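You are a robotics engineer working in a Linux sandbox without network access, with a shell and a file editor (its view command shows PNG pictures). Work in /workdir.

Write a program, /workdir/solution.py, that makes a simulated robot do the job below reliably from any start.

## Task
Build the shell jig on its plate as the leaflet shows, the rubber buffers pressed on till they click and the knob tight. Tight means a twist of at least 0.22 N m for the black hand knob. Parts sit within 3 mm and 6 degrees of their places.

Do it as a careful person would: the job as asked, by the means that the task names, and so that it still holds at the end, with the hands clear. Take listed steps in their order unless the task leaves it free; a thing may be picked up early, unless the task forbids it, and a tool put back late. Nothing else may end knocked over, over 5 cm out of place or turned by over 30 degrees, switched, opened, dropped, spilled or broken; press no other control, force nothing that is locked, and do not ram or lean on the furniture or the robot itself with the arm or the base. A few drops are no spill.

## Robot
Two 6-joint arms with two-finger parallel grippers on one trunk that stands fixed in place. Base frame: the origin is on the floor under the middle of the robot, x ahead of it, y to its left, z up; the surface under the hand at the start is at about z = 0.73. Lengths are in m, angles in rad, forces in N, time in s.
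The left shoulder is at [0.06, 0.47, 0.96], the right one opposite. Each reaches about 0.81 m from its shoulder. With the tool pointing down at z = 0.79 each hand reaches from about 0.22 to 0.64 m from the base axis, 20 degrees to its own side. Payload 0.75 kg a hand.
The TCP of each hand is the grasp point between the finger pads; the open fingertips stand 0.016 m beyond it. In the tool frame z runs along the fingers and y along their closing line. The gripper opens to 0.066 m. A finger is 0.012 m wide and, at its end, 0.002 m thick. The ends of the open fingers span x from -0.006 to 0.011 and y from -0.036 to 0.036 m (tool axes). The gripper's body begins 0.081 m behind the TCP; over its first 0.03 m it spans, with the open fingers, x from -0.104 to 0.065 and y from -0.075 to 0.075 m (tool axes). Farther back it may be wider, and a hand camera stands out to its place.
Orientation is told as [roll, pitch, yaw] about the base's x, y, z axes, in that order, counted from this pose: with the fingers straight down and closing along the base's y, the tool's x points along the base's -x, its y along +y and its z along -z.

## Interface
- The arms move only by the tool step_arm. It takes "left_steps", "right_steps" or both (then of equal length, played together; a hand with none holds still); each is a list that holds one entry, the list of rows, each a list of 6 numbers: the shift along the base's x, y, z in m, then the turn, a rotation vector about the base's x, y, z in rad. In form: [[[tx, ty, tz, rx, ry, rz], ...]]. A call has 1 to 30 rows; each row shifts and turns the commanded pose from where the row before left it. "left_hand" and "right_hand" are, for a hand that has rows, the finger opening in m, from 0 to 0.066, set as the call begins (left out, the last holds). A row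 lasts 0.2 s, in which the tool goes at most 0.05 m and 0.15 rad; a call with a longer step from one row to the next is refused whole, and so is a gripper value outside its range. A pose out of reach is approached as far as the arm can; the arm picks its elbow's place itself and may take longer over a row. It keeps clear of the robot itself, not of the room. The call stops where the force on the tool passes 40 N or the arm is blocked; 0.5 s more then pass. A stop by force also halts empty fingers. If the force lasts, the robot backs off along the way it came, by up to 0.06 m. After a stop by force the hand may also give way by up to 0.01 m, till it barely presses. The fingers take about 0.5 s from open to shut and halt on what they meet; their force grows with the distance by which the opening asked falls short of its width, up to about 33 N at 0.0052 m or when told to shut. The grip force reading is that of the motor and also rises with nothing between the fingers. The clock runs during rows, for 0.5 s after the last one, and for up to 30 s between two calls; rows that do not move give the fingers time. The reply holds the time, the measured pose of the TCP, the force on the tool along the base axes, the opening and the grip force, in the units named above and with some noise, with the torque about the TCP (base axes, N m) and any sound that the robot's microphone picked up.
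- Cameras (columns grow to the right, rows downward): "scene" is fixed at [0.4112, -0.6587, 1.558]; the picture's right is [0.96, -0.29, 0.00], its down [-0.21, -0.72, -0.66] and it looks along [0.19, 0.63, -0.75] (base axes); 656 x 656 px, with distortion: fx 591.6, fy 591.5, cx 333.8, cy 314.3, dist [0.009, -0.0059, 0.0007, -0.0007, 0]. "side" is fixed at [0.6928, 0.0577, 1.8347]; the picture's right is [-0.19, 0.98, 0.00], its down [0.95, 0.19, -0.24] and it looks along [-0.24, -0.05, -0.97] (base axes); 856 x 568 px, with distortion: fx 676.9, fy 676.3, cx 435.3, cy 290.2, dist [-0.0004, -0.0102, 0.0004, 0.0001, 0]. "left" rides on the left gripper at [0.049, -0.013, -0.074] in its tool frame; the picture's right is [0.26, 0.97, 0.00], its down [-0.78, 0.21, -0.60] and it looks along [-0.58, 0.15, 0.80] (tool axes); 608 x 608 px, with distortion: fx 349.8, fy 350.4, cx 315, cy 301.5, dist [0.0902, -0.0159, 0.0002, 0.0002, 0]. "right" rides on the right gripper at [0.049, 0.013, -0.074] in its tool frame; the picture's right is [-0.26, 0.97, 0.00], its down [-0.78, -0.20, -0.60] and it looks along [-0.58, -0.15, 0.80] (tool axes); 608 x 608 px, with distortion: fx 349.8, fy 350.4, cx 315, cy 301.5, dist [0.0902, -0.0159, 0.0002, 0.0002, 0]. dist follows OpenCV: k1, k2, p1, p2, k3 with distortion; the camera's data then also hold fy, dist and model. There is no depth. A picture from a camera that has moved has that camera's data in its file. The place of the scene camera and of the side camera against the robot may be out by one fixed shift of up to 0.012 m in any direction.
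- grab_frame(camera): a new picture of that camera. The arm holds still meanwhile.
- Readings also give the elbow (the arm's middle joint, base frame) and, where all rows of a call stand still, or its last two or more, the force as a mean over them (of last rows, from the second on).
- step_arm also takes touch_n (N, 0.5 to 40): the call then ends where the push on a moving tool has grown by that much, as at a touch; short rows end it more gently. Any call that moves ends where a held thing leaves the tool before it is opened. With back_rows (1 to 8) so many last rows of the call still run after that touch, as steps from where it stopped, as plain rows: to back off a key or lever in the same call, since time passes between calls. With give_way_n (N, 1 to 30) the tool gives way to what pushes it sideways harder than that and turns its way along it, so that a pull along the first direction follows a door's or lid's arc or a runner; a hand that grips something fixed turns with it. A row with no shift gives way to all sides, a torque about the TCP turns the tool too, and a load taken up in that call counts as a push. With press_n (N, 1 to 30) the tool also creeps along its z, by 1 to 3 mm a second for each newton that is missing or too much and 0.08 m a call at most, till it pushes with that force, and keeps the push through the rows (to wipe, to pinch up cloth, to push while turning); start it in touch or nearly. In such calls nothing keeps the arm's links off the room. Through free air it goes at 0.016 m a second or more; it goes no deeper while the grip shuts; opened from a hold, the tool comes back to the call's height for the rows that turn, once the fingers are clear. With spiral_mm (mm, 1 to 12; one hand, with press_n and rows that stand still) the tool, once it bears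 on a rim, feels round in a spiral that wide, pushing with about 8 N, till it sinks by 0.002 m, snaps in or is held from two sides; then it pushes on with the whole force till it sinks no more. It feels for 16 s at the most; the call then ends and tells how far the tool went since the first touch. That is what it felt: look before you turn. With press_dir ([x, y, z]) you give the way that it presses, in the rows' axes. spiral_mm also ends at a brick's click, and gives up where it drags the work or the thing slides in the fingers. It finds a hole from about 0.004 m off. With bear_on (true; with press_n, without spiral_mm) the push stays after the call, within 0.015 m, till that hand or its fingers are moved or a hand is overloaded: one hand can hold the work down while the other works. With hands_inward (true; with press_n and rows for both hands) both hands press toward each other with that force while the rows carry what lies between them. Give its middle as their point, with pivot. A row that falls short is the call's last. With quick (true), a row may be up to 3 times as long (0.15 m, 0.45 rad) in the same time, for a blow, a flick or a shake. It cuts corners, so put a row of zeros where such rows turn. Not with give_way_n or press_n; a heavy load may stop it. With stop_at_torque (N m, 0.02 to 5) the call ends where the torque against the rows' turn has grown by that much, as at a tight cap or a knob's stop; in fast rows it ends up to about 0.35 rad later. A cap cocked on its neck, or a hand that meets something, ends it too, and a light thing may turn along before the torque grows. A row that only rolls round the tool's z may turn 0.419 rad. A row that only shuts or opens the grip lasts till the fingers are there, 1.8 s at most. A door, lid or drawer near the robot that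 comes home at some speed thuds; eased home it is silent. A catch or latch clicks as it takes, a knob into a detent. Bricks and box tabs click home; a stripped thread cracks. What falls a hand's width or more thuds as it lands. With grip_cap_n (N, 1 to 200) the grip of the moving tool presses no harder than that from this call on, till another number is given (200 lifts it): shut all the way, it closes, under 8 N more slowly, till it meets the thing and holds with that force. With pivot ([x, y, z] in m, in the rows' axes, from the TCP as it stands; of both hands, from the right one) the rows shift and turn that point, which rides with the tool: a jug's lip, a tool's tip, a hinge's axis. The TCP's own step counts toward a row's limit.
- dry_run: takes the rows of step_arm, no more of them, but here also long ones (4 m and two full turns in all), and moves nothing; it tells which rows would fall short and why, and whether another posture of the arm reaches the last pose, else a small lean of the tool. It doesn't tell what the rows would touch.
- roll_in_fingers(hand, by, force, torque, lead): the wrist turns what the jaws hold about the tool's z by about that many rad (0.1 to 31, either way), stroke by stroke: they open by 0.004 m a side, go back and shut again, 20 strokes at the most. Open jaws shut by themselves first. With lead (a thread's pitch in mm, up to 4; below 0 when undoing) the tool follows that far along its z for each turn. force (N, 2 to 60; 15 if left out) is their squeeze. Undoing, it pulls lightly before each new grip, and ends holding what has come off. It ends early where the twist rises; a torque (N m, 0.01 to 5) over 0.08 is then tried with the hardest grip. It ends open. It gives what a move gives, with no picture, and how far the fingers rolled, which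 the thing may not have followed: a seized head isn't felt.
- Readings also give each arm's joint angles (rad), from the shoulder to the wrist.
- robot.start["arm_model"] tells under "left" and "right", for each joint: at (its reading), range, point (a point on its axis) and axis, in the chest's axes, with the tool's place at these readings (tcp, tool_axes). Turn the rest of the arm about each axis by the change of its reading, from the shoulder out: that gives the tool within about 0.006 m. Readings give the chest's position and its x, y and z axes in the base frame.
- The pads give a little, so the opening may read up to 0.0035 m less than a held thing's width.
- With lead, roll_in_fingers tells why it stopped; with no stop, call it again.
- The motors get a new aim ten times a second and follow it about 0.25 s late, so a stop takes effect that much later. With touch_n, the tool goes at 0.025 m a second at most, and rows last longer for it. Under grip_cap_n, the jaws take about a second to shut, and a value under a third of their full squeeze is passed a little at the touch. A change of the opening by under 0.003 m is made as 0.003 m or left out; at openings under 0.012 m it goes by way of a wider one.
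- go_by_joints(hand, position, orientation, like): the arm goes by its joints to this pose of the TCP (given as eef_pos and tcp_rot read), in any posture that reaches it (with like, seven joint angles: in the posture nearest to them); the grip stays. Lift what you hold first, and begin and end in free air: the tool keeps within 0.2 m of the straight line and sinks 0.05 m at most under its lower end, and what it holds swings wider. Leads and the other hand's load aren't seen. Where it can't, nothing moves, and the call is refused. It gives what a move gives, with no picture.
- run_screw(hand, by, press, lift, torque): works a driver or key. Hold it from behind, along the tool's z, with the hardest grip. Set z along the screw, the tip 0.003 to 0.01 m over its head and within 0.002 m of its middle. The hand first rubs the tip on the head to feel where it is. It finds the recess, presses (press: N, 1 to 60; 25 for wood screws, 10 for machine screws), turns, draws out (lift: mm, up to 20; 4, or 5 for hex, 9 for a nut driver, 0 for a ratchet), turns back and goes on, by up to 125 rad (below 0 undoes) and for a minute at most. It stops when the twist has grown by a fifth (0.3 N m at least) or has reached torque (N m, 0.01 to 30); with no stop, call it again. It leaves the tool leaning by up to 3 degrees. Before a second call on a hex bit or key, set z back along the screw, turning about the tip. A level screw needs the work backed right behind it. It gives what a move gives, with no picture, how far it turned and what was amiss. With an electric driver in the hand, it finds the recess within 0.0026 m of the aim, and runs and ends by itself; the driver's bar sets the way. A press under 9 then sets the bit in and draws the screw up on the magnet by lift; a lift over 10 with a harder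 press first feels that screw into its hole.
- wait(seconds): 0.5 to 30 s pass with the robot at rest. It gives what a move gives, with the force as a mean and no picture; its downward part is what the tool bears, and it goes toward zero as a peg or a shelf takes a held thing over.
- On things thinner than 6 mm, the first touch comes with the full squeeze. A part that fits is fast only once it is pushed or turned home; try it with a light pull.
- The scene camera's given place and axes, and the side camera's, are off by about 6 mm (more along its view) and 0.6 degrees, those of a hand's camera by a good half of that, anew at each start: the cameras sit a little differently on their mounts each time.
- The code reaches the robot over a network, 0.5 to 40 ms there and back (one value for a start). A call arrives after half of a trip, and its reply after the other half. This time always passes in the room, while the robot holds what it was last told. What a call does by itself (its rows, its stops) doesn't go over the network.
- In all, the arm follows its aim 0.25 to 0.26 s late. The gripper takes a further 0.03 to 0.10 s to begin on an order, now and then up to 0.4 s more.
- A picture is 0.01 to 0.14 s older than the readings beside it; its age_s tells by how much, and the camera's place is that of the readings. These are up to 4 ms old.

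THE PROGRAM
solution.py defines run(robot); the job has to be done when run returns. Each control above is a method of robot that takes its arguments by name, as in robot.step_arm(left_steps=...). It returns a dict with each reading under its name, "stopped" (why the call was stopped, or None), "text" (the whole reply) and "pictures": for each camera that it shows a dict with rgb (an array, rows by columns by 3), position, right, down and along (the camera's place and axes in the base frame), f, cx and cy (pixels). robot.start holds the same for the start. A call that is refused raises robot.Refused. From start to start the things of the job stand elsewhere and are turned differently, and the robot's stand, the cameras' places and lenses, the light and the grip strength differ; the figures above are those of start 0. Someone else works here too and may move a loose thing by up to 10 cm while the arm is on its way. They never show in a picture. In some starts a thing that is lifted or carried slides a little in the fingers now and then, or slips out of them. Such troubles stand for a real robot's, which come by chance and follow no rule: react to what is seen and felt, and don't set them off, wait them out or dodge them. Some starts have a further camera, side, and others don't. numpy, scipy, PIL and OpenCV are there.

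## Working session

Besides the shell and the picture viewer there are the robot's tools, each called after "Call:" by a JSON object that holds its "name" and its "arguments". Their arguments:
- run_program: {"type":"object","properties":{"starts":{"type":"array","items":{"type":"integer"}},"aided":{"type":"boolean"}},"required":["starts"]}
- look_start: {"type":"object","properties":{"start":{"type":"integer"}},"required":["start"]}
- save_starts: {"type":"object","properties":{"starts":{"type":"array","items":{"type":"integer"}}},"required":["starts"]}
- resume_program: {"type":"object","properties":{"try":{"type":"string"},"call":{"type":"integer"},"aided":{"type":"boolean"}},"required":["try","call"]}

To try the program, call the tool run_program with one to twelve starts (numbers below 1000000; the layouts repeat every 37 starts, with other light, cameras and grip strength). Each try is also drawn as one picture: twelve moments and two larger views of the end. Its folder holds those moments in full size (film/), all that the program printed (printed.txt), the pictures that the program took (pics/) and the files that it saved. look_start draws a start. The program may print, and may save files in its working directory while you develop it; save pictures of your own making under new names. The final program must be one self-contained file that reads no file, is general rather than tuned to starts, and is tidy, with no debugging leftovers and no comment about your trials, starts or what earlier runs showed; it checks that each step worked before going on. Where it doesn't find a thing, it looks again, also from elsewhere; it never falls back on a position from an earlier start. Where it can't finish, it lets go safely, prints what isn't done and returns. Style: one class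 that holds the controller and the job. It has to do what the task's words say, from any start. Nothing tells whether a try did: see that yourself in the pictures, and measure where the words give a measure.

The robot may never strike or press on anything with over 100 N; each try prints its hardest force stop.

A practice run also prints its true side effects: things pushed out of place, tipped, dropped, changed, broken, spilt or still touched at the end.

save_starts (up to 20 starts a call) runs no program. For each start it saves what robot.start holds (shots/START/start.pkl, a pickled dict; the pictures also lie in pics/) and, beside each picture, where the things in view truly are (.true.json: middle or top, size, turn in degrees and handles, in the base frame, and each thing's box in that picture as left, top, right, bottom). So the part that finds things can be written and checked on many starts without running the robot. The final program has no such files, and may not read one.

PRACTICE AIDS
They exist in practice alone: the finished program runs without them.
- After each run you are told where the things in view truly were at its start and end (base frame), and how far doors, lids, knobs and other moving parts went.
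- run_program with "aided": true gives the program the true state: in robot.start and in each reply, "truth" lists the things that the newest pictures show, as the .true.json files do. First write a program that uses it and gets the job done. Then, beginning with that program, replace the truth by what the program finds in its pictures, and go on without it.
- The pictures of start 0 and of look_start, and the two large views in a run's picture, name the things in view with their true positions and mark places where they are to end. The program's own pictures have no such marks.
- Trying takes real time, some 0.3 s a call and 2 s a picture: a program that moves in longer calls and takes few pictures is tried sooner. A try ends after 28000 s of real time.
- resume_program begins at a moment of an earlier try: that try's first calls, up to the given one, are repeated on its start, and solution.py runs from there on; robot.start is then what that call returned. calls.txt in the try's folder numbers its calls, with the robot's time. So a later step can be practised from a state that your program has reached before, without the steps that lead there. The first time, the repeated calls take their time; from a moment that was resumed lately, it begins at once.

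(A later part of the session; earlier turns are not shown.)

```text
start 53: the program ran to its end; ended at 157 s after 101 calls; force stops 0; side effects: none; picture: runs/013_start53/film.png
truly, at the start (base frame, m): long rib middle [0.51, 0.418, 0.812], turned 0.0 degrees; long rib middle [0.51, 0.375, 0.812], turned 0.0 degrees; low cross rib middle [0.51, 0.332, 0.8], turned 0.0 degrees; tall cross rib middle [0.51, 0.289, 0.809], turned 0.0 degrees; low cross rib middle [0.51, 0.246, 0.8], turned 0.0 degrees; stop post middle [0.407, -0.199, 0.762], turned 61.0 degrees; heel pin middle [0.597, -0.368, 0.761], turned 39.0 degrees; brass sleeve middle [0.321, -0.025, 0.738], turned 88.0 degrees; clamp strap middle [0.38, -0.273, 0.748], turned -90.0 degrees; rubber buffer middle [0.311, -0.193, 0.738], turned 24.0 degrees; rubber buffer middle [0.456, -0.421, 0.74], turned -8.0 degrees; rubber buffer middle [0.568, -0.265, 0.75], turned 3.0 degrees; rubber buffer middle [0.644, -0.077, 0.75], turned -168.0 degrees; rubber buffer middle [0.55, -0.234, 0.75], turned 60.0 degrees; rubber buffer middle [0.38, -0.142, 0.75], turned -85.0 degrees; black hand knob middle [0.514, -0.34, 0.754], turned -169.0 degrees
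truly, at the end (base frame, m): long rib middle [0.51, 0.418, 0.812], turned 0.0 degrees; long rib middle [0.51, 0.375, 0.812], turned 0.0 degrees; low cross rib middle [0.51, 0.332, 0.8], turned 0.0 degrees; tall cross rib middle [0.51, 0.289, 0.809], turned 0.0 degrees; low cross rib middle [0.51, 0.246, 0.8], turned 0.0 degrees; stop post middle [0.407, -0.199, 0.762], turned 61.0 degrees; heel pin middle [0.597, -0.368, 0.761], turned 39.0 degrees; brass sleeve middle [0.321, -0.025, 0.738], turned 88.0 degrees; clamp strap middle [0.38, -0.273, 0.748], turned -90.0 degrees; rubber buffer middle [0.311, -0.193, 0.738], turned 24.0 degrees; rubber buffer middle [0.456, -0.421, 0.74], turned -8.0 degrees; rubber buffer middle [0.568, -0.265, 0.75], turned 3.0 degrees; rubber buffer middle [0.644, -0.077, 0.75], turned -168.0 degrees; rubber buffer middle [0.55, -0.234, 0.75], turned 60.0 degrees; rubber buffer middle [0.38, -0.057, 0.75], turned -90.0 degrees; black hand knob middle [0.514, -0.34, 0.754], turned -169.0 degrees
  0.2 -0.2]
[18 91s] look right im 7 score 0.72 corr [-0.8  0.3 -1.  -0.1 -0.7 -0.7]
[18 91s] [  5.1   5.3  -3.9 -58.8   7.8  19.2   0.    0.9  -0.2   1.8   0.    0.3  -1.5  -2.3   6.   -0.    0.3   0.5   0.5  -0.3  -0.1   0.   -0.    0.5   0.   -0.1   0.1]
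[18 91s] CHECKPOINT cal
11 things
[20 98s] look right im 8 score 0.68 corr [-2.6  6.8  2.2  4.8 -0.8 -2.4]
[22 104s] look right im 9 score 0.71 corr [-0.  -0.1  0.1 -1.3 -0.7  0.4]
[24 110s] look right im 10 score 0.64 corr [ 0.2 -2.4  0.3 -1.5 -1.4 -0.3]
[32 123s]   settle True 7 from [-2.1  0.9 -0.9  2.2 -0.8 -0.9] to [-0.9  6.7 -1.4  0.4 -0.1 -0.1]
[33 125s] look right im 11 score 0.77 corr [ 0.  -0.5  0.1 -0.4  0.5  0.2]
[36 131s]   settle True 2 from [-1.5 -1.  -1.4  1.2  0.1 -1. ] to [-2.5  8.6  7.   0.5  0.   0.5]
[37 132s] look right im 12 score 0.69 corr [-0.1 -0.1 -0.4 -1.2 -0.2 -0.1]
[39 135s]   settle True 1 from [ 0.2 -1.8 -4.1  1.4  1.5  0. ] to [-1.6  4.5 -4.9 -0.1  0.3 -0.5]
[40 137s] look right im 13 score 0.73 corr [-0.1  0.7  0.3 -0.6 -0.5  0.4]
[41 139s]   settle True 0 from [ 3.8 -0.4  0.3  0.4  0.2  0.4] to [ 3.8 -0.4  0.3  0.4  0.2  0.4]
[42 141s] look right im 14 score 0.62 corr [ 1.5 -0.5  0.4  1.8 -0.2 -0.6]
[46 148s]   settle True 3 from [-2.3 -0.6  5.  -0.8 -2.2 -0.3] to [  8.7 -10.9  -1.4   0.1   0.2  -0.5]
[47 149s] look right im 15 score 0.72 corr [-0.  -0.1 -0.7 -0.7 -0.9  0.5]
[56 159s]   settle True 8 from [-0.2  0.5  5.1 -2.2  3.3 -0.8] to [  2.  -17.7   2.4  -0.4   0.2  -0.6]
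[57 161s] look right im 16 score 0.70 corr [-0.  -0.7 -0.6 -0.5 -0.5  0.2]
[63 167s]   settle True 5 from [-0.3  1.1 -1.9  0.1  0.9  0.3] to [ 4.   3.6  2.5 -0.  -0.2 -0.6]
[64 168s] look right im 17 score 0.64 corr [ 0.3 -2.7 -0.4 -1.2 -0.9 -0. ]
[70 175s]   settle True 5 from [ 3.7  0.6 -2.4  1.1  0.3 -2.3] to [ 0.8 -0.6 -1.8  0.2 -0.3  0.2]
[71 176s] look right im 18 score 0.62 corr [ 1.6 -1.8  2.   1.8 -0.4 -1.5]
[82 190s]   settle False 10 from [-0.1  4.   3.8 -2.9 -0.5 -0.7] to [ 9.7 -2.9  0.8 -1.3 -2.4  0.1]
[83 191s] look right im 19 score 0.61 corr [-0.5 -2.1 -1.7 -0.6 -0.3 -0.7]
[94 202s]   settle False 10 from [-0.7 -0.8  4.9  1.2 -2.2  0.2] to [ 8.  -7.1 -1.4 -0.3  0.4  1.3]
[95 203s] look right im 20 score 0.79 corr [-0.3  0.2  0.2  0.4 -0.1  0.1]
[100 209s]   settle True 4 from [ 3.  -2.8  1.4 -1.4  1.3  0.4] to [ 1.7 -2.2  2.   0.4 -0.2  0.3]
[101 210s] look right im 21 score 0.63 corr [-1.9  0.7 -1.1 -0.5 -0.4 -1. ]
real 210 s, of it robot 168 s, calls 101, pictures 22, sim 157 s

start 55: the program ran to its end; ended at 156 s after 97 calls; force stops 0; side effects: none; picture: runs/013_start55/film.png
truly, at the start (base frame, m): long rib middle [0.51, 0.418, 0.812], turned 0.0 degrees; long rib middle [0.51, 0.375, 0.812], turned 0.0 degrees; low cross rib middle [0.51, 0.332, 0.8], turned 0.0 degrees; tall cross rib middle [0.51, 0.289, 0.809], turned 0.0 degrees; low cross rib middle [0.51, 0.246, 0.8], turned 0.0 degrees; stop post middle [0.586, -0.417, 0.74], turned -179.0 degrees; heel pin middle [0.506, -0.37, 0.761], turned 63.0 degrees; brass sleeve middle [0.371, 0.043, 0.751], turned 11.0 degrees; clamp strap middle [0.428, -0.367, 0.748], turned -33.0 degrees; rubber buffer middle [0.366, -0.057, 0.75], turned -121.0 degrees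; rubber buffer middle [0.469, -0.278, 0.75], turned -123.0 degrees; rubber buffer middle [0.56, -0.217, 0.75], turned 45.0 degrees; rubber buffer middle [0.346, -0.191, 0.75], turned 122.0 degrees; rubber buffer middle [0.343, -0.24, 0.75], turned 0.0 degrees; rubber buffer middle [0.647, -0.171, 0.75], turned -177.0 degrees; black hand knob middle [0.349, -0.372, 0.754], turned 9.0 degrees
truly, at the end (base frame, m): long rib middle [0.51, 0.418, 0.812], turned 0.0 degrees; long rib middle [0.51, 0.375, 0.812], turned 0.0 degrees; low cross rib middle [0.51, 0.332, 0.8], turned 0.0 degrees; tall cross rib middle [0.51, 0.289, 0.809], turned 0.0 degrees; low cross rib middle [0.51, 0.246, 0.8], turned 0.0 degrees; stop post middle [0.586, -0.417, 0.74], turned -179.0 degrees; heel pin middle [0.506, -0.37, 0.761], turned 63.0 degrees; brass sleeve middle [0.371, 0.043, 0.751], turned 11.0 degrees; clamp strap middle [0.428, -0.367, 0.748], turned -33.0 degrees; rubber buffer middle [0.366, -0.057, 0.75], turned -121.0 degrees; rubber buffer middle [0.469, -0.278, 0.75], turned -123.0 degrees; rubber buffer middle [0.56, -0.217, 0.75], turned 45.0 degrees; rubber buffer middle [0.346, -0.191, 0.75], turned 122.0 degrees; rubber buffer middle [0.343, -0.24, 0.75], turned 0.0 degrees; rubber buffer middle [0.647, -0.171, 0.75], turned -177.0 degrees; black hand knob middle [0.349, -0.372, 0.754], turned 9.0 degrees
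2.8 -1.  -0.   0. ]
[18 93s] look right im 7 score 0.75 corr [ 2.2 -0.4  1.1 -0.4 -0.4 -0.6]
[18 94s] [ 16.5   5.    1.8 -18.3 -27.4 -38.1   0.    0.4   0.    0.4   0.4  -0.2  -7.3  -1.5   7.6   3.6   0.9  -1.    0.4   0.3  -0.   -0.1  -0.3  -0.5   0.    0.1   0.1]
[18 94s] CHECKPOINT cal
11 things
[20 102s] look right im 8 score 0.66 corr [-2.4  6.6  2.8  1.6  0.9 -3.1]
[22 108s] look right im 9 score 0.73 corr [-0.4  0.4  1.  -2.2 -1.5 -1. ]
[24 116s] look right im 10 score 0.68 corr [ 2.2 -1.3  0.  -1.7 -1.3  0.8]
[32 130s]   settle True 7 from [-2.8  2.9 -1.6  2.  -3.6  0.3] to [ 4.4  9.7 -0.9  0.5  0.1 -0.1]
[33 131s] look right im 11 score 0.78 corr [-0.5  0.9  0.5 -2.1  0.6 -1.1]
[38 140s]   settle True 4 from [-0.3 -1.5 -2.3  2.5 -0.7  1. ] to [-4.9  7.  -1.6  0.3 -0.1 -0.2]
[39 141s] look right im 12 score 0.64 corr [ 0.3 -0.2  1.7  0.8  0.1  0.4]
[41 146s]   settle True 1 from [ 2.1 -0.9 -3.5 -0.9 -0.   0.8] to [ 3.  -5.3  0.1  0.2 -0.   0.1]
[42 147s] look right im 13 score 0.73 corr [-0.4  0.4  0.7 -0.9  0.1 -0.5]
[46 153s]   settle True 3 from [ 0.3 -3.3 -3.1  1.5 -0.9  2.6] to [-4.6  6.5  0.7 -0.1 -0.1 -0.5]
[47 155s] look right im 14 score 0.70 corr [-0.4  0.1  0.6 -0.5  0.  -0.1]
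[48 157s]   settle True 0 from [ 3.9  2.3 -0.4  0.2  0.3 -0. ] to [ 3.9  2.3 -0.4  0.2  0.3 -0. ]
[49 158s] look right im 15 score 0.72 corr [-0.  -0.3  0.7 -0.6 -0.   0. ]
[55 166s]   settle True 5 from [-0.9 -0.1 -2.   1.8 -0.2 -0.7] to [ 0.7  3.4 -5.8  0.2  0.1 -0.4]
[56 168s] look right im 16 score 0.66 corr [ 2.6 -3.5  2.9  1.3  0.1 -1. ]
[59 174s]   settle True 2 from [-1.5 -1.6 -1.9 -0.4 -0.2  1. ] to [-3.2 -2.5 -1.3  0.1 -0.4  0.5]
[60 176s] look right im 17 score 0.72 corr [-0.5  0.4  0.2 -0.5  0.1 -0.3]
[67 185s]   settle True 6 from [ 6.1 -1.8  2.5  0.1  2.8  3.2] to [-7.8  6.3 -2.1  0.2 -0.3  0. ]
[68 187s] look right im 18 score 0.62 corr [ 2.5 -2.5  2.8  1.  -0.5 -0.9]
[79 201s]   settle False 10 from [-4.1  1.6 -5.5  1.1 -1.9  0.7] to [-2.7 17.8  2.8  0.9 -0.1  2.6]
[80 203s] look right im 19 score 0.73 corr [ 0.2  0.7 -0.7 -0.2  0.1 -0.4]
[84 209s]   settle True 3 from [-2.4 -2.5  5.1 -0.3  1.6  1.5] to [-4.9 -0.2  2.4  0.1  0.1  0.1]
[85 211s] look right im 20 score 0.68 corr [ 1.6 -0.5 -2.  -0.9 -0.4  0.7]
[96 223s]   settle False 10 from [-3.9  2.4  3.4  0.2  0.5 -1.5] to [-13.1   7.5  -1.1   0.6   0.5   0.9]
[97 224s] look right im 21 score 0.71 corr [ 0.1  0.5 -0.1 -0.2  0.7  0.8]
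real 224 s, of it robot 179 s, calls 97, pictures 22, sim 156 s

start 59: the program ran to its end; ended at 131 s after 86 calls; force stops 0; side effects: none; picture: runs/013_start59/film.png
truly, at the start (base frame, m): long rib middle [0.41, 0.468, 0.812], turned 0.0 degrees; long rib middle [0.41, 0.425, 0.812], turned 0.0 degrees; low cross rib middle [0.41, 0.382, 0.8], turned 0.0 degrees; tall cross rib middle [0.41, 0.339, 0.809], turned 0.0 degrees; low cross rib middle [0.41, 0.296, 0.8], turned 0.0 degrees; stop post middle [0.433, -0.37, 0.74], turned 179.0 degrees; heel pin middle [0.326, -0.236, 0.761], turned -20.0 degrees; brass sleeve middle [0.428, -0.219, 0.751], turned -117.0 degrees; clamp strap middle [0.258, -0.174, 0.748], turned 98.0 degrees; rubber buffer middle [0.288, 0.081, 0.75], turned -136.0 degrees; rubber buffer middle [0.351, -0.156, 0.75], turned -28.0 degrees; rubber buffer middle [0.369, -0.35, 0.738], turned -170.0 degrees; rubber buffer middle [0.361, -0.22, 0.75], turned -126.0 degrees; rubber buffer middle [0.254, -0.023, 0.75], turned 20.0 degrees; rubber buffer middle [0.393, -0.161, 0.75], turned -120.0 degrees; black hand knob middle [0.284, -0.3, 0.754], turned -156.0 degrees
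truly, at the end (base frame, m): long rib middle [0.41, 0.468, 0.812], turned 0.0 degrees; long rib middle [0.41, 0.425, 0.812], turned 0.0 degrees; low cross rib middle [0.41, 0.382, 0.8], turned 0.0 degrees; tall cross rib middle [0.41, 0.339, 0.809], turned 0.0 degrees; low cross rib middle [0.41, 0.296, 0.8], turned 0.0 degrees; stop post middle [0.433, -0.37, 0.74], turned 179.0 degrees; heel pin middle [0.326, -0.236, 0.761], turned -20.0 degrees; brass sleeve middle [0.428, -0.219, 0.751], turned -117.0 degrees; clamp strap middle [0.258, -0.174, 0.748], turned 98.0 degrees; rubber buffer middle [0.288, 0.081, 0.75], turned -136.0 degrees; rubber buffer middle [0.351, -0.156, 0.75], turned -28.0 degrees; rubber buffer middle [0.369, -0.35, 0.738], turned -170.0 degrees; rubber buffer middle [0.361, -0.22, 0.75], turned -126.0 degrees; rubber buffer middle [0.254, -0.023, 0.75], turned 20.0 degrees; rubber buffer middle [0.393, -0.161, 0.75], turned -120.0 degrees; black hand knob middle [0.284, -0.3, 0.754], turned -156.0 degrees
4.4 -3.2  4.4 -2.2 -0.2  0.1]
[17 106s] look right im 7 score 0.73 corr [ 0.6 -1.   0.5 -0.1  0.2 -0.2]
[17 106s] [ -3.    5.    2.6 -20.4 -22.7  29.4   0.    0.1   0.2  -0.1   0.8  -0.    4.3  -6.8   6.3  -5.6   0.3   0.8   0.5  -0.3  -0.1   0.1  -0.1  -0.1  -0.   -0.    0.1]
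[17 106s] CHECKPOINT cal
11 things
[20 117s] look right im 8 score 0.71 corr [-1.8  4.4  5.1  6.6 -0.1 -2.7]
[22 122s] look right im 9 score 0.75 corr [-0.7  0.6  0.5 -1.9 -1.5 -0.3]
[24 128s] look right im 10 score 0.67 corr [ 1.5 -1.3 -1.8 -1.1 -0.3  0.9]
[25 132s]   settle True 0 from [-3.5 -2.7 10.1 -0.   0.1 -0.3] to [-3.5 -2.7 10.1 -0.   0.1 -0.3]
[26 135s] look right im 11 score 0.75 corr [-0.6  1.   0.8 -1.7  0.6 -0.6]
[31 140s]   settle True 4 from [-0.3 -4.7 -4.9  1.5  0.4  0.9] to [-3.6  2.7  1.9  0.2 -0.2 -0. ]
[32 143s] look right im 12 score 0.80 corr [-0.3 -0.4  0.1 -0.2  0.5  0.3]
[43 156s]   settle False 10 from [ 4.8  0.3 -1.8 -0.5  0.  -1.3] to [ 7.  -3.   1.3 -0.3  0.6 -0.4]
[44 158s] look right im 13 score 0.67 corr [0.1 0.3 3.4 1.1 0.3 0.5]
[48 163s]   settle True 3 from [-3.7 -0.1  6.2 -2.   0.8 -0.6] to [ 0.6 -3.4 -1.6  0.3 -0.1 -0.5]
[49 165s] look right im 14 score 0.71 corr [-0.1 -0.7  0.4 -0.7 -0.4  0.5]
[51 168s]   settle True 1 from [ 1.7  4.2  5.8  0.2  1.4 -0.9] to [-5.2  3.9  0.1  0.1 -0.3  0.1]
[52 169s] look right im 15 score 0.77 corr [-0.3 -0.2  0.  -1.  -0.3  0.3]
[53 171s]   settle True 0 from [ 1.6  2.   7.8 -0.2  0.1 -0.8] to [ 1.6  2.   7.8 -0.2  0.1 -0.8]
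[54 173s] look right im 16 score 0.75 corr [ 0.   0.8 -0.5 -0.9 -0.5  0. ]
[57 177s]   settle True 2 from [ 2.5 -3.1  2.8  1.5  1.1 -0.7] to [-1.8  0.4  1.2  0.   0.5 -0.5]
[58 179s] look right im 17 score 0.62 corr [ 3.2 -3.3  1.9  1.4  0.6 -0.7]
[65 186s]   settle True 6 from [ 1.4  1.8  2.  -0.7  0.8 -2.4] to [-3.6  2.8  1.2 -0.3  0.  -0.4]
[66 188s] look right im 18 score 0.71 corr [-0.2 -0.3 -0.1 -0.7 -0.4 -0.1]
[77 198s]   settle True 10 from [ 0.9  2.  -3.2  0.5  0.2 -1. ] to [-1.8  2.7 -1.5 -0.   0.2  0.2]
[78 200s] look right im 19 score 0.67 corr [-0.5 -0.9 -0.4 -0.6 -0.4 -0.1]
[81 204s]   settle True 2 from [ 1.   3.8  6.7 -0.1  1.7 -1.3] to [-9.7  3.6  3.3  0.2  0.3  0.2]
[82 205s] look right im 20 score 0.66 corr [ 0.6 -0.3 -1.5 -0.9 -0.2  0.5]
[85 210s]   settle True 2 from [ 4.9 -0.5 -0.1  0.3  0.7 -0.8] to [-3.7  2.7 -0.5  0.3  0.2 -0.5]
[86 211s] look right im 21 score 0.71 corr [-0.4  1.   0.3 -0.4  0.7 -0.1]
real 211 s, of it robot 156 s, calls 86, pictures 22, sim 131 s

start 65: the program ran to its end; ended at 139 s after 93 calls; force stops 0; side effects: none; picture: runs/013_start65/film.png
truly, at the start (base frame, m): long rib middle [0.41, 0.418, 0.812], turned 0.0 degrees; long rib middle [0.41, 0.375, 0.812], turned 0.0 degrees; low cross rib middle [0.41, 0.332, 0.8], turned 0.0 degrees; tall cross rib middle [0.41, 0.289, 0.809], turned 0.0 degrees; low cross rib middle [0.41, 0.246, 0.8], turned 0.0 degrees; stop post middle [0.283, -0.339, 0.762], turned 71.0 degrees; heel pin middle [0.439, -0.411, 0.737], turned 177.0 degrees; brass sleeve middle [0.276, -0.127, 0.751], turned -162.0 degrees; clamp strap middle [0.271, -0.249, 0.748], turned 4.0 degrees; rubber buffer middle [0.294, -0.402, 0.738], turned 80.0 degrees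; rubber buffer middle [0.396, -0.291, 0.75], turned 149.0 degrees; rubber buffer middle [0.356, -0.359, 0.75], turned 37.0 degrees; rubber buffer middle [0.286, -0.176, 0.75], turned 105.0 degrees; rubber buffer middle [0.49, -0.387, 0.738], turned 8.0 degrees; rubber buffer middle [0.341, -0.198, 0.75], turned 93.0 degrees; black hand knob middle [0.459, -0.282, 0.754], turned 150.0 degrees
truly, at the end (base frame, m): long rib middle [0.41, 0.418, 0.812], turned 0.0 degrees; long rib middle [0.41, 0.375, 0.812], turned 0.0 degrees; low cross rib middle [0.41, 0.332, 0.8], turned 0.0 degrees; tall cross rib middle [0.41, 0.289, 0.809], turned 0.0 degrees; low cross rib middle [0.41, 0.246, 0.8], turned 0.0 degrees; stop post middle [0.283, -0.339, 0.762], turned 71.0 degrees; heel pin middle [0.439, -0.411, 0.737], turned 177.0 degrees; brass sleeve middle [0.262, -0.074, 0.751], turned -164.0 degrees; clamp strap middle [0.271, -0.249, 0.748], turned 4.0 degrees; rubber buffer middle [0.294, -0.402, 0.738], turned 80.0 degrees; rubber buffer middle [0.396, -0.291, 0.75], turned 149.0 degrees; rubber buffer middle [0.356, -0.359, 0.75], turned 37.0 degrees; rubber buffer middle [0.286, -0.176, 0.75], turned 105.0 degrees; rubber buffer middle [0.49, -0.387, 0.738], turned 8.0 degrees; rubber buffer middle [0.341, -0.198, 0.75], turned 93.0 degrees; black hand knob middle [0.459, -0.282, 0.754], turned 150.0 degrees
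.7  1.4  0.4 -1.1  0.2  0.3]
[17 97s] look right im 7 score 0.73 corr [ 1.4  1.2  1.5 -0.1 -0.8 -0.7]
[17 98s] [  8.9   4.9  -6.9 -46.1 -12.   -1.2   0.    0.    0.1   1.7   0.5  -0.3   1.4  -1.5   1.9   1.1   2.2  -0.    0.3  -0.   -0.   -0.1  -0.1  -0.8   0.   -0.    0.1]
[17 98s] CHECKPOINT cal
11 things
[19 106s] look right im 8 score 0.69 corr [-1.9  5.   2.4  1.7 -0.6 -1. ]
[21 111s] look right im 9 score 0.72 corr [-0.6  0.8 -0.3 -2.1 -1.2  0. ]
[23 117s] look right im 10 score 0.65 corr [ 1.7 -1.6 -1.8 -0.7 -0.6  0.6]
[26 125s]   settle True 2 from [-3.4  1.1  2.8  0.6 -1.5 -1.4] to [ 2.2  4.   4.7 -0.3 -0.1 -0. ]
[27 127s] look right im 11 score 0.78 corr [-0.3  1.1  0.8 -1.6  1.2 -0.4]
[38 139s]   settle True 10 from [-1.5  2.2 -0.9  1.  -1.4 -0.2] to [-3.5  6.1 -0.4 -0.2  0.2 -0.9]
[39 141s] look right im 12 score 0.73 corr [ 0.5 -2.6  1.3  1.9  0.7  0. ]
[42 147s]   settle True 2 from [-1.1  4.5  4.1 -0.2 -1.3  0.7] to [-3.8  5.4 -0.2 -0.2  0.3 -0.8]
[43 149s] look right im 13 score 0.76 corr [-0.2  0.2  0.3 -1.2 -0.2 -0.3]
[51 158s]   settle True 7 from [ 0.4  0.  -6.2  1.4 -0.6 -0.2] to [-3.1  8.   2.1  0.1 -0.3 -0.8]
[52 160s] look right im 14 score 0.78 corr [-0.3  0.1  1.2 -0.6 -0.2  0.3]
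[53 161s]   settle True 0 from [-0.7  1.4  1.1 -0.1 -0.3  0.3] to [-0.7  1.4  1.1 -0.1 -0.3  0.3]
[54 163s] look right im 15 score 0.69 corr [ 0.2  0.9  0.7  1.  -0.2  0.1]
[60 170s]   settle True 5 from [-1.9 -0.5  3.2  0.4 -0.6 -0.1] to [-2.4  0.4  2.2  0.1  0.1  0.2]
[61 171s] look right im 16 score 0.76 corr [-0.3  0.6  0.2 -1.  -0.5  0.2]
[63 174s]   settle True 1 from [ 0.6 -1.4  3.4  1.2  0.4  0.2] to [-2.2  4.2  1.2  0.2 -0.2  0.3]
[64 175s] look right im 17 score 0.73 corr [-0.7  0.2  0.3 -1.1 -0.4  0.1]
[70 183s]   settle True 5 from [ 1.9 -3.6 -5.   1.2  0.1 -0.2] to [-1.1  0.3  4.7 -0.1 -0.3  0.3]
[71 184s] look right im 18 score 0.63 corr [ 1.8 -3.8  2.2  0.7 -0.  -1. ]
[79 191s]   settle True 7 from [ 0.6  3.6  4.7  0.1 -0.3  1.1] to [-2.8  2.7  9.   0.2 -0.2 -0.2]
[80 192s] look right im 19 score 0.67 corr [ 0.8 -1.4 -1.  -0.9 -0.4  0.2]
[87 198s]   settle True 6 from [-3.   0.1  0.8  0.9  0.3 -0.4] to [-7.6  0.9  1.1 -0.1  0.2 -0.1]
[88 199s] look right im 20 score 0.62 corr [ 0.3 -1.5 -1.1 -0.7 -0.4 -0.2]
[92 203s]   settle True 3 from [ 3.  -4.9  6.4  0.7 -0.1 -0.3] to [-0.9 -2.3  1.9  0.2 -0.3 -0.1]
[93 204s] look right im 21 score 0.62 corr [ 0.9 -0.7 -1.3 -0.4 -0.3 -0.1]
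real 204 s, of it robot 158 s, calls 93, pictures 22, sim 139 s

start 67: the program ran to its end; ended at 148 s after 93 calls; force stops 0; side effects: none; picture: runs/013_start67/film.png
truly, at the start (base frame, m): long rib middle [0.41, 0.418, 0.812], turned 0.0 degrees; long rib middle [0.41, 0.375, 0.812], turned 0.0 degrees; low cross rib middle [0.41, 0.332, 0.8], turned 0.0 degrees; tall cross rib middle [0.41, 0.289, 0.809], turned 0.0 degrees; low cross rib middle [0.41, 0.246, 0.8], turned 0.0 degrees; stop post middle [0.348, -0.315, 0.762], turned -163.0 degrees; heel pin middle [0.574, -0.236, 0.74], turned -59.0 degrees; brass sleeve middle [0.581, 0.02, 0.738], turned 90.0 degrees; clamp strap middle [0.282, -0.222, 0.748], turned 167.0 degrees; rubber buffer middle [0.282, -0.025, 0.75], turned -132.0 degrees; rubber buffer middle [0.548, -0.358, 0.75], turned -7.0 degrees; rubber buffer middle [0.326, -0.373, 0.75], turned 152.0 degrees; rubber buffer middle [0.262, -0.273, 0.75], turned -4.0 degrees; rubber buffer middle [0.492, -0.328, 0.75], turned -166.0 degrees; rubber buffer middle [0.416, -0.303, 0.75], turned 77.0 degrees; black hand knob middle [0.459, -0.214, 0.754], turned -72.0 degrees
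truly, at the end (base frame, m): long rib middle [0.41, 0.418, 0.812], turned 0.0 degrees; long rib middle [0.41, 0.375, 0.812], turned 0.0 degrees; low cross rib middle [0.41, 0.332, 0.8], turned 0.0 degrees; tall cross rib middle [0.41, 0.289, 0.809], turned 0.0 degrees; low cross rib middle [0.41, 0.246, 0.8], turned 0.0 degrees; stop post middle [0.348, -0.315, 0.762], turned -163.0 degrees; heel pin middle [0.574, -0.236, 0.74], turned -59.0 degrees; brass sleeve middle [0.581, 0.02, 0.738], turned 90.0 degrees; clamp strap middle [0.282, -0.222, 0.748], turned 167.0 degrees; rubber buffer middle [0.282, -0.025, 0.75], turned -132.0 degrees; rubber buffer middle [0.548, -0.358, 0.75], turned -7.0 degrees; rubber buffer middle [0.326, -0.373, 0.75], turned 152.0 degrees; rubber buffer middle [0.262, -0.273, 0.75], turned -4.0 degrees; rubber buffer middle [0.492, -0.328, 0.75], turned -166.0 degrees; rubber buffer middle [0.416, -0.303, 0.75], turned 77.0 degrees; black hand knob middle [0.459, -0.214, 0.754], turned -72.0 degrees
  2.1 -0.2  0.3 -0.8]
[17 91s] look right im 7 score 0.74 corr [ 1.9 -1.5  1.8  0.7 -0.6  0.4]
[17 92s] [ -5.    4.8  -0.8   3.1 -10.7 -73.5   0.    0.1   0.1  -1.6   0.9   0.1  -0.   -1.7   3.9  -3.4  -5.5  -1.9   0.9   0.   -0.    0.2   0.   -0.7   0.1  -0.2   0. ]
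[17 92s] CHECKPOINT cal
11 things
[19 102s] look right im 8 score 0.70 corr [ 0.   3.3  1.4  1.8  0.2 -1.2]
[21 107s] look right im 9 score 0.73 corr [-0.5  0.2  0.6 -1.9 -1.3  0.2]
[23 114s] look right im 10 score 0.66 corr [ 0.1 -1.1 -0.6 -0.9 -0.1  0.1]
[29 124s]   settle True 5 from [-1.7 -0.3  7.2  1.  -1.3  0.7] to [-1.3 -1.7  4.1  0.2 -0.3 -0.7]
[30 127s] look right im 11 score 0.69 corr [ 0.6 -0.6  0.   0.1  0.1 -0.3]
[34 134s]   settle True 3 from [-0.5  3.1  3.8 -1.5 -0.5 -0. ] to [ 1.2 -3.2  0.2 -0.4 -0.   0.1]
[35 136s] look right im 12 score 0.71 corr [-0.3  0.4  0.1 -1.9 -0.2  0. ]
[41 142s]   settle True 5 from [ 0.6 -0.8 -1.1  1.6  0.2  0.6] to [-3.4  6.  -1.6 -0.3  0.3  0.5]
[42 144s] look right im 13 score 0.73 corr [-0.5  0.1  0.4 -1.  -0.5  0.4]
[51 155s]   settle True 8 from [ 4.4  1.  -4.6  0.6 -1.3 -1.2] to [ 7.2 -4.1 -0.8 -0.1 -0.  -0.3]
[52 157s] look right im 14 score 0.74 corr [ 0.4  0.7  0.7 -0.9 -0.4  0.2]
[55 162s]   settle True 2 from [ 1.1 -3.6  1.6  0.5 -0.9  1.1] to [ 2.4 -5.8 -1.   0.3  0.1  0.6]
[56 163s] look right im 15 score 0.78 corr [ 0.5  0.1 -0.3 -0.5 -0.4  0.3]
[62 171s]   settle True 5 from [ 3.7 -2.9  4.3  0.8  0.5 -0.2] to [ 5.2  3.7 -1.2  0.2 -0.4 -0.3]
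[63 172s] look right im 16 score 0.65 corr [-0.3 -1.1  2.7  0.7 -0.9 -0.3]
[66 180s]   settle True 2 from [-2.5  1.1  0.4 -0.6 -0.9 -2.1] to [-0.1 -4.6  4.6  0.3 -0.3  0.1]
[67 181s] look right im 17 score 0.67 corr [ 0.4  0.3 -1.6 -0.5 -0.5 -0.2]
[70 188s]   settle True 2 from [ 5.  -0.8  1.8  0.9  1.  -0.7] to [ 3.5  3.3  3.7  0.3  0.1 -0.5]
[71 190s] look right im 18 score 0.63 corr [ 0.3 -2.4 -0.5 -0.1 -0.5 -0.6]
[75 197s]   settle True 3 from [ 2.1  2.9  7.9  0.4  0.  -2.1] to [ 3.9  7.2 -6.4 -0.3  0.2 -0.2]
[76 198s] look right im 19 score 0.72 corr [-0.2 -0.3  0.  -0.3 -0.2  0.1]
[80 205s]   settle True 3 from [ 2.2 -3.3 10.2 -1.6  1.6 -0.3] to [-3.3 -0.4 -3.   0.2 -0.1  0.2]
[81 207s] look right im 20 score 0.69 corr [-0.2 -0.5 -1.7 -0.  -0.3 -0.1]
[92 220s]   settle False 10 from [-4.6 -0.1 -0.7  1.5 -4.7  0.1] to [ 21.2 -20.1   1.2  -0.3   0.8   5.6]
[93 222s] look right im 21 score 0.83 corr [ 0.3 -0.3 -0.2  0.8  0.2  0.1]
real 222 s, of it robot 175 s, calls 93, pictures 22, sim 148 s

start 72: the program ran to its end; ended at 133 s after 74 calls; force stops 0; side effects: none; picture: runs/013_start72/film.png
truly, at the start (base frame, m): long rib middle [0.51, 0.418, 0.812], turned 0.0 degrees; long rib middle [0.51, 0.375, 0.812], turned 0.0 degrees; low cross rib middle [0.51, 0.332, 0.8], turned 0.0 degrees; tall cross rib middle [0.51, 0.289, 0.809], turned 0.0 degrees; low cross rib middle [0.51, 0.246, 0.8], turned 0.0 degrees; stop post middle [0.581, -0.331, 0.762], turned 153.0 degrees; heel pin middle [0.495, -0.257, 0.761], turned 71.0 degrees; brass sleeve middle [0.556, -0.205, 0.751], turned -135.0 degrees; clamp strap middle [0.435, -0.313, 0.748], turned 34.0 degrees; rubber buffer middle [0.617, -0.199, 0.75], turned -17.0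 degrees; rubber buffer middle [0.359, -0.252, 0.75], turned -109.0 degrees; rubber buffer middle [0.346, -0.145, 0.75], turned -115.0 degrees; rubber buffer middle [0.366, -0.347, 0.75], turned -175.0 degrees; rubber buffer middle [0.446, -0.386, 0.742], turned 16.0 degrees; rubber buffer middle [0.636, -0.401, 0.738], turned 142.0 degrees; black hand knob middle [0.506, -0.344, 0.754], turned -5.0 degrees
truly, at the end (base frame, m): long rib middle [0.51, 0.418, 0.812], turned 0.0 degrees; long rib middle [0.51, 0.375, 0.812], turned 0.0 degrees; low cross rib middle [0.51, 0.332, 0.8], turned 0.0 degrees; tall cross rib middle [0.51, 0.289, 0.809], turned 0.0 degrees; low cross rib middle [0.51, 0.246, 0.8], turned 0.0 degrees; stop post middle [0.581, -0.331, 0.762], turned 153.0 degrees; heel pin middle [0.495, -0.257, 0.761], turned 71.0 degrees; brass sleeve middle [0.556, -0.205, 0.751], turned -135.0 degrees; clamp strap middle [0.435, -0.313, 0.748], turned 34.0 degrees; rubber buffer middle [0.617, -0.199, 0.75], turned -17.0 degrees; rubber buffer middle [0.359, -0.252, 0.75], turned -109.0 degrees; rubber buffer middle [0.346, -0.145, 0.75], turned -115.0 degrees; rubber buffer middle [0.366, -0.347, 0.75], turned -175.0 degrees; rubber buffer middle [0.446, -0.386, 0.742], turned 16.0 degrees; rubber buffer middle [0.636, -0.401, 0.738], turned 142.0 degrees; black hand knob middle [0.506, -0.344, 0.754], turned -5.0 degrees
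 1.6 -2.6  2.6 -1.9 -0.1 -0.5]
[17 88s] look right im 7 score 0.74 corr [ 1.6 -1.  -1.2  0.1  0.3  0.1]
[17 89s] [ 12.    5.8   5.6 -43.6  14.2  28.6   0.    0.    0.3  -0.2   1.5   0.   -5.9  -5.9   6.4  -1.1  -2.    0.7   0.4  -0.3  -0.1  -0.   -0.3   0.8  -0.1  -0.    0.1]
[17 89s] CHECKPOINT cal
11 things
[19 99s] look right im 8 score 0.70 corr [-1.5  5.4  1.6  5.8  0.1 -1.7]
[21 105s] look right im 9 score 0.73 corr [-0.   0.8 -0.5 -1.6 -0.7 -0.1]
[23 111s] look right im 10 score 0.67 corr [ 1.4 -1.4 -1.8 -1.2 -1.6  0.2]
[32 125s]   settle True 8 from [ 0.4  0.4  0.7 -0.3 -3.4  1. ] to [ 8.  -6.9 -2.  -0.3 -0.1 -0.2]
[33 128s] look right im 11 score 0.73 corr [-0.1  0.1  0.3 -1.5 -0.1 -0.1]
[39 137s]   settle True 5 from [-3.3  2.7 -2.9  0.7 -1.  -0.2] to [ 0.4  5.9  1.9 -0.1 -0.3 -0.1]
[40 138s] look right im 12 score 0.68 corr [-0.3 -0.3  0.3 -0.2  0.1  0. ]
[41 141s]   settle True 0 from [ 0.1  3.6  4.   0.3 -0.3  0.1] to [ 0.1  3.6  4.   0.3 -0.3  0.1]
[42 144s] look right im 13 score 0.71 corr [ 0.6 -0.5  0.7  0.8  0.2  0.4]
[43 148s]   settle True 0 from [-1.3 -5.3  8.   0.1 -0.1  0.1] to [-1.3 -5.3  8.   0.1 -0.1  0.1]
[44 150s] look right im 14 score 0.75 corr [-0.6  0.3  0.7 -1.2 -0.  -0.3]
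[45 152s]   settle True 0 from [-1.3 -1.7  2.1 -0.2  0.3  0.4] to [-1.3 -1.7  2.1 -0.2  0.3  0.4]
[46 154s] look right im 15 score 0.75 corr [-0.3  0.1  0.3 -0.7 -0.1  0.2]
[47 157s]   settle True 0 from [ 3.  -2.1 -6.1 -0.3 -0.1  0.3] to [ 3.  -2.1 -6.1 -0.3 -0.1  0.3]
[48 159s] look right im 16 score 0.74 corr [-0.2 -0.1 -0.3 -0.6 -0.2 -0. ]
[52 165s]   settle True 3 from [ 1.9 -7.6  2.7  1.6 -1.   0.3] to [ 1.  -2.7 -0.9  0.2 -0.1  0.4]
[53 167s] look right im 17 score 0.73 corr [-0.  -0.7  0.4 -0.6 -0.3  0. ]
[60 176s]   settle True 6 from [-1.  -2.5 -2.5  0.6 -0.8  0.5] to [ 3.1 -1.1  0.8  0.1 -0.3  0.7]
[61 179s] look right im 18 score 0.64 corr [-1.1 -2.7  1.1 -0.7 -0.2 -0.1]
[64 185s]   settle True 2 from [ 0.3  2.5  4.4 -0.3  0.6  0.2] to [-3.6 -0.1 -0.8 -0.  -0.3 -1. ]
[65 188s] look right im 19 score 0.76 corr [ 0.3  0.1 -0.8 -0.   0.  -0.1]
[66 191s]   settle True 0 from [-1.2 -2.1  3.7 -0.3  0.3 -0. ] to [-1.2 -2.1  3.7 -0.3  0.3 -0. ]
[67 192s] look right im 20 score 0.79 corr [ 0.3  0.3 -0.8 -0.2 -0.5 -0.2]
[73 203s]   settle True 5 from [ 1.  -1.4 -1.7 -1.5  0.8 -0.9] to [ 4.4 -8.2  2.6 -0.2  0.4  0.3]
[74 205s] look right im 21 score 0.61 corr [ 1.4 -0.8  1.6  1.2 -0.  -1.1]
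real 205 s, of it robot 162 s, calls 74, pictures 22, sim 133 s

start 73: the program ran to its end; ended at 127 s after 76 calls; force stops 0; side effects: none; picture: runs/013_start73/film.png
truly, at the start (base frame, m): long rib middle [0.41, 0.418, 0.812], turned 0.0 degrees; long rib middle [0.41, 0.375, 0.812], turned 0.0 degrees; low cross rib middle [0.41, 0.332, 0.8], turned 0.0 degrees; tall cross rib middle [0.41, 0.289, 0.809], turned 0.0 degrees; low cross rib middle [0.41, 0.246, 0.8], turned 0.0 degrees; stop post middle [0.525, -0.24, 0.764], turned -90.0 degrees; heel pin middle [0.304, -0.304, 0.761], turned -162.0 degrees; brass sleeve middle [0.277, 0.067, 0.751], turned 65.0 degrees; clamp strap middle [0.339, -0.373, 0.748], turned 162.0 degrees; rubber buffer middle [0.275, -0.061, 0.75], turned -103.0 degrees; rubber buffer middle [0.384, -0.224, 0.75], turned -62.0 degrees; rubber buffer middle [0.277, -0.132, 0.75], turned 174.0 degrees; rubber buffer middle [0.276, -0.195, 0.75], turned -161.0 degrees; rubber buffer middle [0.313, -0.265, 0.75], turned -117.0 degrees; rubber buffer middle [0.423, -0.398, 0.74], turned -158.0 degrees; black hand knob middle [0.513, -0.368, 0.754], turned -26.0 degrees
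truly, at the end (base frame, m): long rib middle [0.41, 0.418, 0.812], turned 0.0 degrees; long rib middle [0.41, 0.375, 0.812], turned 0.0 degrees; low cross rib middle [0.41, 0.332, 0.8], turned 0.0 degrees; tall cross rib middle [0.41, 0.289, 0.809], turned 0.0 degrees; low cross rib middle [0.41, 0.246, 0.8], turned 0.0 degrees; stop post middle [0.525, -0.24, 0.764], turned -90.0 degrees; heel pin middle [0.304, -0.304, 0.761], turned -162.0 degrees; brass sleeve middle [0.277, 0.067, 0.751], turned 65.0 degrees; clamp strap middle [0.339, -0.373, 0.748], turned 162.0 degrees; rubber buffer middle [0.275, -0.061, 0.75], turned -103.0 degrees; rubber buffer middle [0.384, -0.224, 0.75], turned -62.0 degrees; rubber buffer middle [0.277, -0.132, 0.75], turned 174.0 degrees; rubber buffer middle [0.276, -0.195, 0.75], turned -161.0 degrees; rubber buffer middle [0.313, -0.265, 0.75], turned -117.0 degrees; rubber buffer middle [0.423, -0.398, 0.74], turned -158.0 degrees; black hand knob middle [0.513, -0.368, 0.754], turned -26.0 degrees
 [ 0.8  2.  -0.3 -0.9  0.5 -0. ]
[17 104s] look right im 7 score 0.75 corr [ 4.3  1.7  1.5  0.2 -0.1 -0.4]
[17 105s] [-18.9   6.4  -2.3  34.3  26.    4.7   0.   -0.3   0.4   2.4   2.    0.2   4.2 -11.3   3.8   1.1  -0.3   0.1   0.5  -0.2  -0.1  -0.4  -0.5  -0.6  -0.1  -0.    0.2]
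[17 105s] CHECKPOINT cal
11 things
[19 114s] look right im 8 score 0.67 corr [ 0.3  2.4  3.2  3.5  0.4 -1.7]
[21 119s] look right im 9 score 0.67 corr [-0.5  1.   0.5 -2.1 -1.  -0.4]
[23 126s] look right im 10 score 0.68 corr [ 1.2 -2.3 -1.3 -0.9 -1.   1. ]
[26 134s]   settle True 2 from [ 1.   6.   1.  -0.3 -0.6 -3. ] to [ 1.4  0.8  1.6  0.2 -0.1 -0.1]
[27 136s] look right im 11 score 0.61 corr [-0.3  1.3  0.7 -1.7  0.5 -0.5]
[30 141s]   settle True 2 from [ 0.8 -1.2  4.6  1.1 -0.3  0.9] to [-1.4  4.3  3.3  0.  -0.3  0.6]
[31 142s] look right im 12 score 0.57 corr [ 0.4 -0.5  1.  -0.4  0.2  0.3]
[39 152s]   settle True 7 from [-1.7  0.3  2.8  1.1 -1.4  0.5] to [-5.   7.8  1.4 -0.  -0.3 -0.7]
[40 155s] look right im 13 score 0.74 corr [-0.2  0.4  0.4 -1.4 -0.1 -0.3]
[46 163s]   settle True 5 from [ 4.3  0.1 -3.7  1.3  0.1  0.4] to [ 4.2  4.5 -1.   0.2  0.4  0.1]
[47 165s] look right im 14 score 0.66 corr [ 0.9 -1.   1.1  1.9  0.7 -0.9]
[48 167s]   settle True 0 from [ 3.5 -0.4  2.  -0.1 -0.1  0.5] to [ 3.5 -0.4  2.  -0.1 -0.1  0.5]
[49 168s] look right im 15 score 0.65 corr [ 0.8 -1.6  0.1  0.6  0.2 -0.6]
[52 174s]   settle True 2 from [ 2.  -0.   3.3  1.2 -1.7  0.2] to [ 1.7  2.2  5.6  0.1 -0.   0.8]
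[53 175s] look right im 16 score 0.67 corr [-0.   0.5 -0.7 -0.8 -0.2 -0.8]
[55 180s]   settle True 1 from [-1.9 -3.5  2.9  0.8  0.1  1.4] to [-1.7 -0.1  4.9  0.3  0.1 -0.1]
[56 181s] look right im 17 score 0.68 corr [ 0.4 -0.2 -0.5 -1.3 -0.8  0.6]
[65 189s]   settle True 8 from [-1.9  1.5  2.8  0.5  1.3  0.6] to [-9.9  7.7  3.4 -0.1 -0.1 -0.2]
[66 191s] look right im 18 score 0.64 corr [ 2.3 -3.5  1.5  0.7 -0.7 -1. ]
[68 194s]   settle True 1 from [-0.6  7.6  2.8 -0.4  1.1  1. ] to [-6.7  3.5  4.8  0.5  0.2 -0.1]
[69 196s] look right im 19 score 0.62 corr [ 0.6 -0.6 -0.6 -0.9 -1.   0.2]
[72 200s]   settle True 2 from [1.  1.5 6.4 0.8 1.6 0.9] to [-5.5  6.4  2.1 -0.1  0.3  1.1]
[73 202s] look right im 20 score 0.66 corr [ 0.1 -0.3 -1.2 -1.  -0.5  0.7]
[75 206s]   settle True 1 from [ 4.3 -0.4  4.1  1.2  0.7 -0.1] to [ 1.4  7.7 -0.3 -0.  -0.1 -0.2]
[76 207s] look right im 21 score 0.70 corr [-0.  -0.2 -1.  -0.2  0.4  0.4]
real 207 s, of it robot 154 s, calls 76, pictures 22, sim 127 s
```

```bash
cd /workdir; cat runs/013_start47/printed.txt; grep -h settle runs/013*/printed.txt | awk '{print $4,$5}' | sort | uniq -c
```

```text
[0 5s] mount 0.8585599600636961
[0 7s] mount 0.8695514536028085
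[3 25s] board 0.5996607956407729 [0.41649744 0.08849193 0.742     ]
[6 53s] look left im 2 score 0.70 corr [-27.7  90.1 -31.7  -5.2  15.1   5.9]
[8 61s] look left im 3 score 0.73 corr [-1.  -0.2 -1.7 -1.1 -0.6 -0.7]
[10 68s] look left im 4 score 0.78 corr [-3.   0.8  0.5  0.6  0.5  0. ]
[10 69s] [ 17.4   9.2  -3.3 -83.8  27.8  60.8   0.   -0.2   0.1   1.    1.9  -0.4   5.5  16.4   7.3   4.8   0.6   1.6   0.8   0.2  -0.1   0.2  -0.4  -0.4  -0.1   0.1   0.1]
[13 92s] look right im 5 score 0.73 corr [37.1 49.6 -0.3 -6.1  7.6  3.4]
[15 99s] look right im 6 score 0.79 corr [-1.1 -1.6  2.4 -0.4  0.1 -0.3]
[17 106s] look right im 7 score 0.73 corr [ 3.3 -0.7  0.4  0.6 -0.5  0.7]
[17 106s] [-12.9   9.9   1.6  59.6 -14.4 -11.4   0.   -0.6   0.2   0.2   1.9   0.2  -2.1   3.2   6.2  -2.   -1.1  -0.3   0.8   0.2  -0.   -0.   -0.3   0.1   0.1  -0.1   0. ]
[17 106s] CHECKPOINT cal
11 things
[20 117s] look right im 8 score 0.70 corr [ 2.6 -1.5  5.2  1.   0.7 -2.4]
[22 121s] look right im 9 score 0.72 corr [-0.5  1.1 -0.5 -1.7 -1.1 -0.3]
[24 127s] look right im 10 score 0.68 corr [ 0.2 -1.1 -1.5 -0.8 -0.5  0.5]
[27 134s]   settle True 2 from [-2.2  2.8  3.1 -0.6 -0.4  1. ] to [-1.4  0.7  2.1 -0.2  0.   0.6]
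[28 136s] look right im 11 score 0.70 corr [-0.2  1.   0.1 -0.8 -0.1 -0.3]
[32 141s]   settle True 3 from [ 0.8 -0.3 -4.6 -0.3 -0.6  0.9] to [ 3.7 -3.3  4.5 -0.3  0.   0.5]
[33 143s] look right im 12 score 0.73 corr [ 1.9 -0.7 -0.1  1.7  0.3 -0.6]
[36 147s]   settle True 2 from [ 0.6 -6.4 -1.2  1.1  1.1  1.5] to [-3.6  3.6 -0.1 -0.4  0.2  0.2]
[37 149s] look right im 13 score 0.76 corr [-0.1  0.3  0.5 -0.9 -0.2 -0.3]
[44 158s]   settle True 6 from [ 1.8 -0.8  3.5 -0.4  2.   1.5] to [ 0.5 -7.4  1.3  0.1 -0.  -1. ]
[45 160s] look right im 14 score 0.72 corr [ 0.   0.3 -0.1 -1.  -0.1 -0.3]
[48 165s]   settle True 2 from [ 0.8  1.5 -5.9  0.3  1.3  0.7] to [-1.1  3.8  8.5  0.3 -0.4  0.2]
[49 167s] look right im 15 score 0.71 corr [ 0.5 -0.6  2.2  0.4 -0.6 -0.3]
[54 173s]   settle True 4 from [-2.5 -0.1 -4.   0.1  0.8  0.3] to [-1.1  4.   2.3 -0.2  0.4 -0.2]
[55 174s] look right im 16 score 0.78 corr [ 0.4  1.  -0.  -0.9 -1.1  0.2]
[60 180s]   settle True 4 from [-2.8  0.5 -1.  -0.8  0.7  1. ] to [-2.6  0.6 -0.8 -0.2  0.1  0.6]
[61 182s] look right im 17 score 0.70 corr [-0.2  0.  -0.4 -1.2 -0.5  0.6]
[63 184s]   settle True 1 from [ 3.8  2.1  2.5 -0.2 -1.3  0.3] to [ 8.8 -1.3  3.5  0.1 -0.1  0.5]
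[64 186s] look right im 18 score 0.64 corr [-0.6 -1.1  0.6  1.  -1.   0. ]
[65 188s]   settle True 0 from [-2.7  0.1 -0.9  0.   0.5  0.1] to [-2.7  0.1 -0.9  0.   0.5  0.1]
[66 189s] look right im 19 score 0.67 corr [ 0.5 -1.4 -1.3 -0.6 -0.   0.1]
no view strap [ 0.25467495 -0.11265102  0.748     ]
[68 194s]   settle True 1 from [ 3.6  0.5  7.7 -1.   2.4 -0.7] to [-6.2  5.2  2.1 -0.2 -0.1 -0.2]
[69 195s] look right im 20 score 0.72 corr [-0.3 -0.4 -0.2 -0.5 -0.4 -0. ]
real 195 s, of it robot 139 s, calls 69, pictures 21, sim 116 s
     10 False 10
     16 True 0
     17 True 1
      3 True 10
     22 True 2
     18 True 3
      8 True 4
     15 True 5
      8 True 6
      6 True 7
      6 True 8
      2 True 9
```

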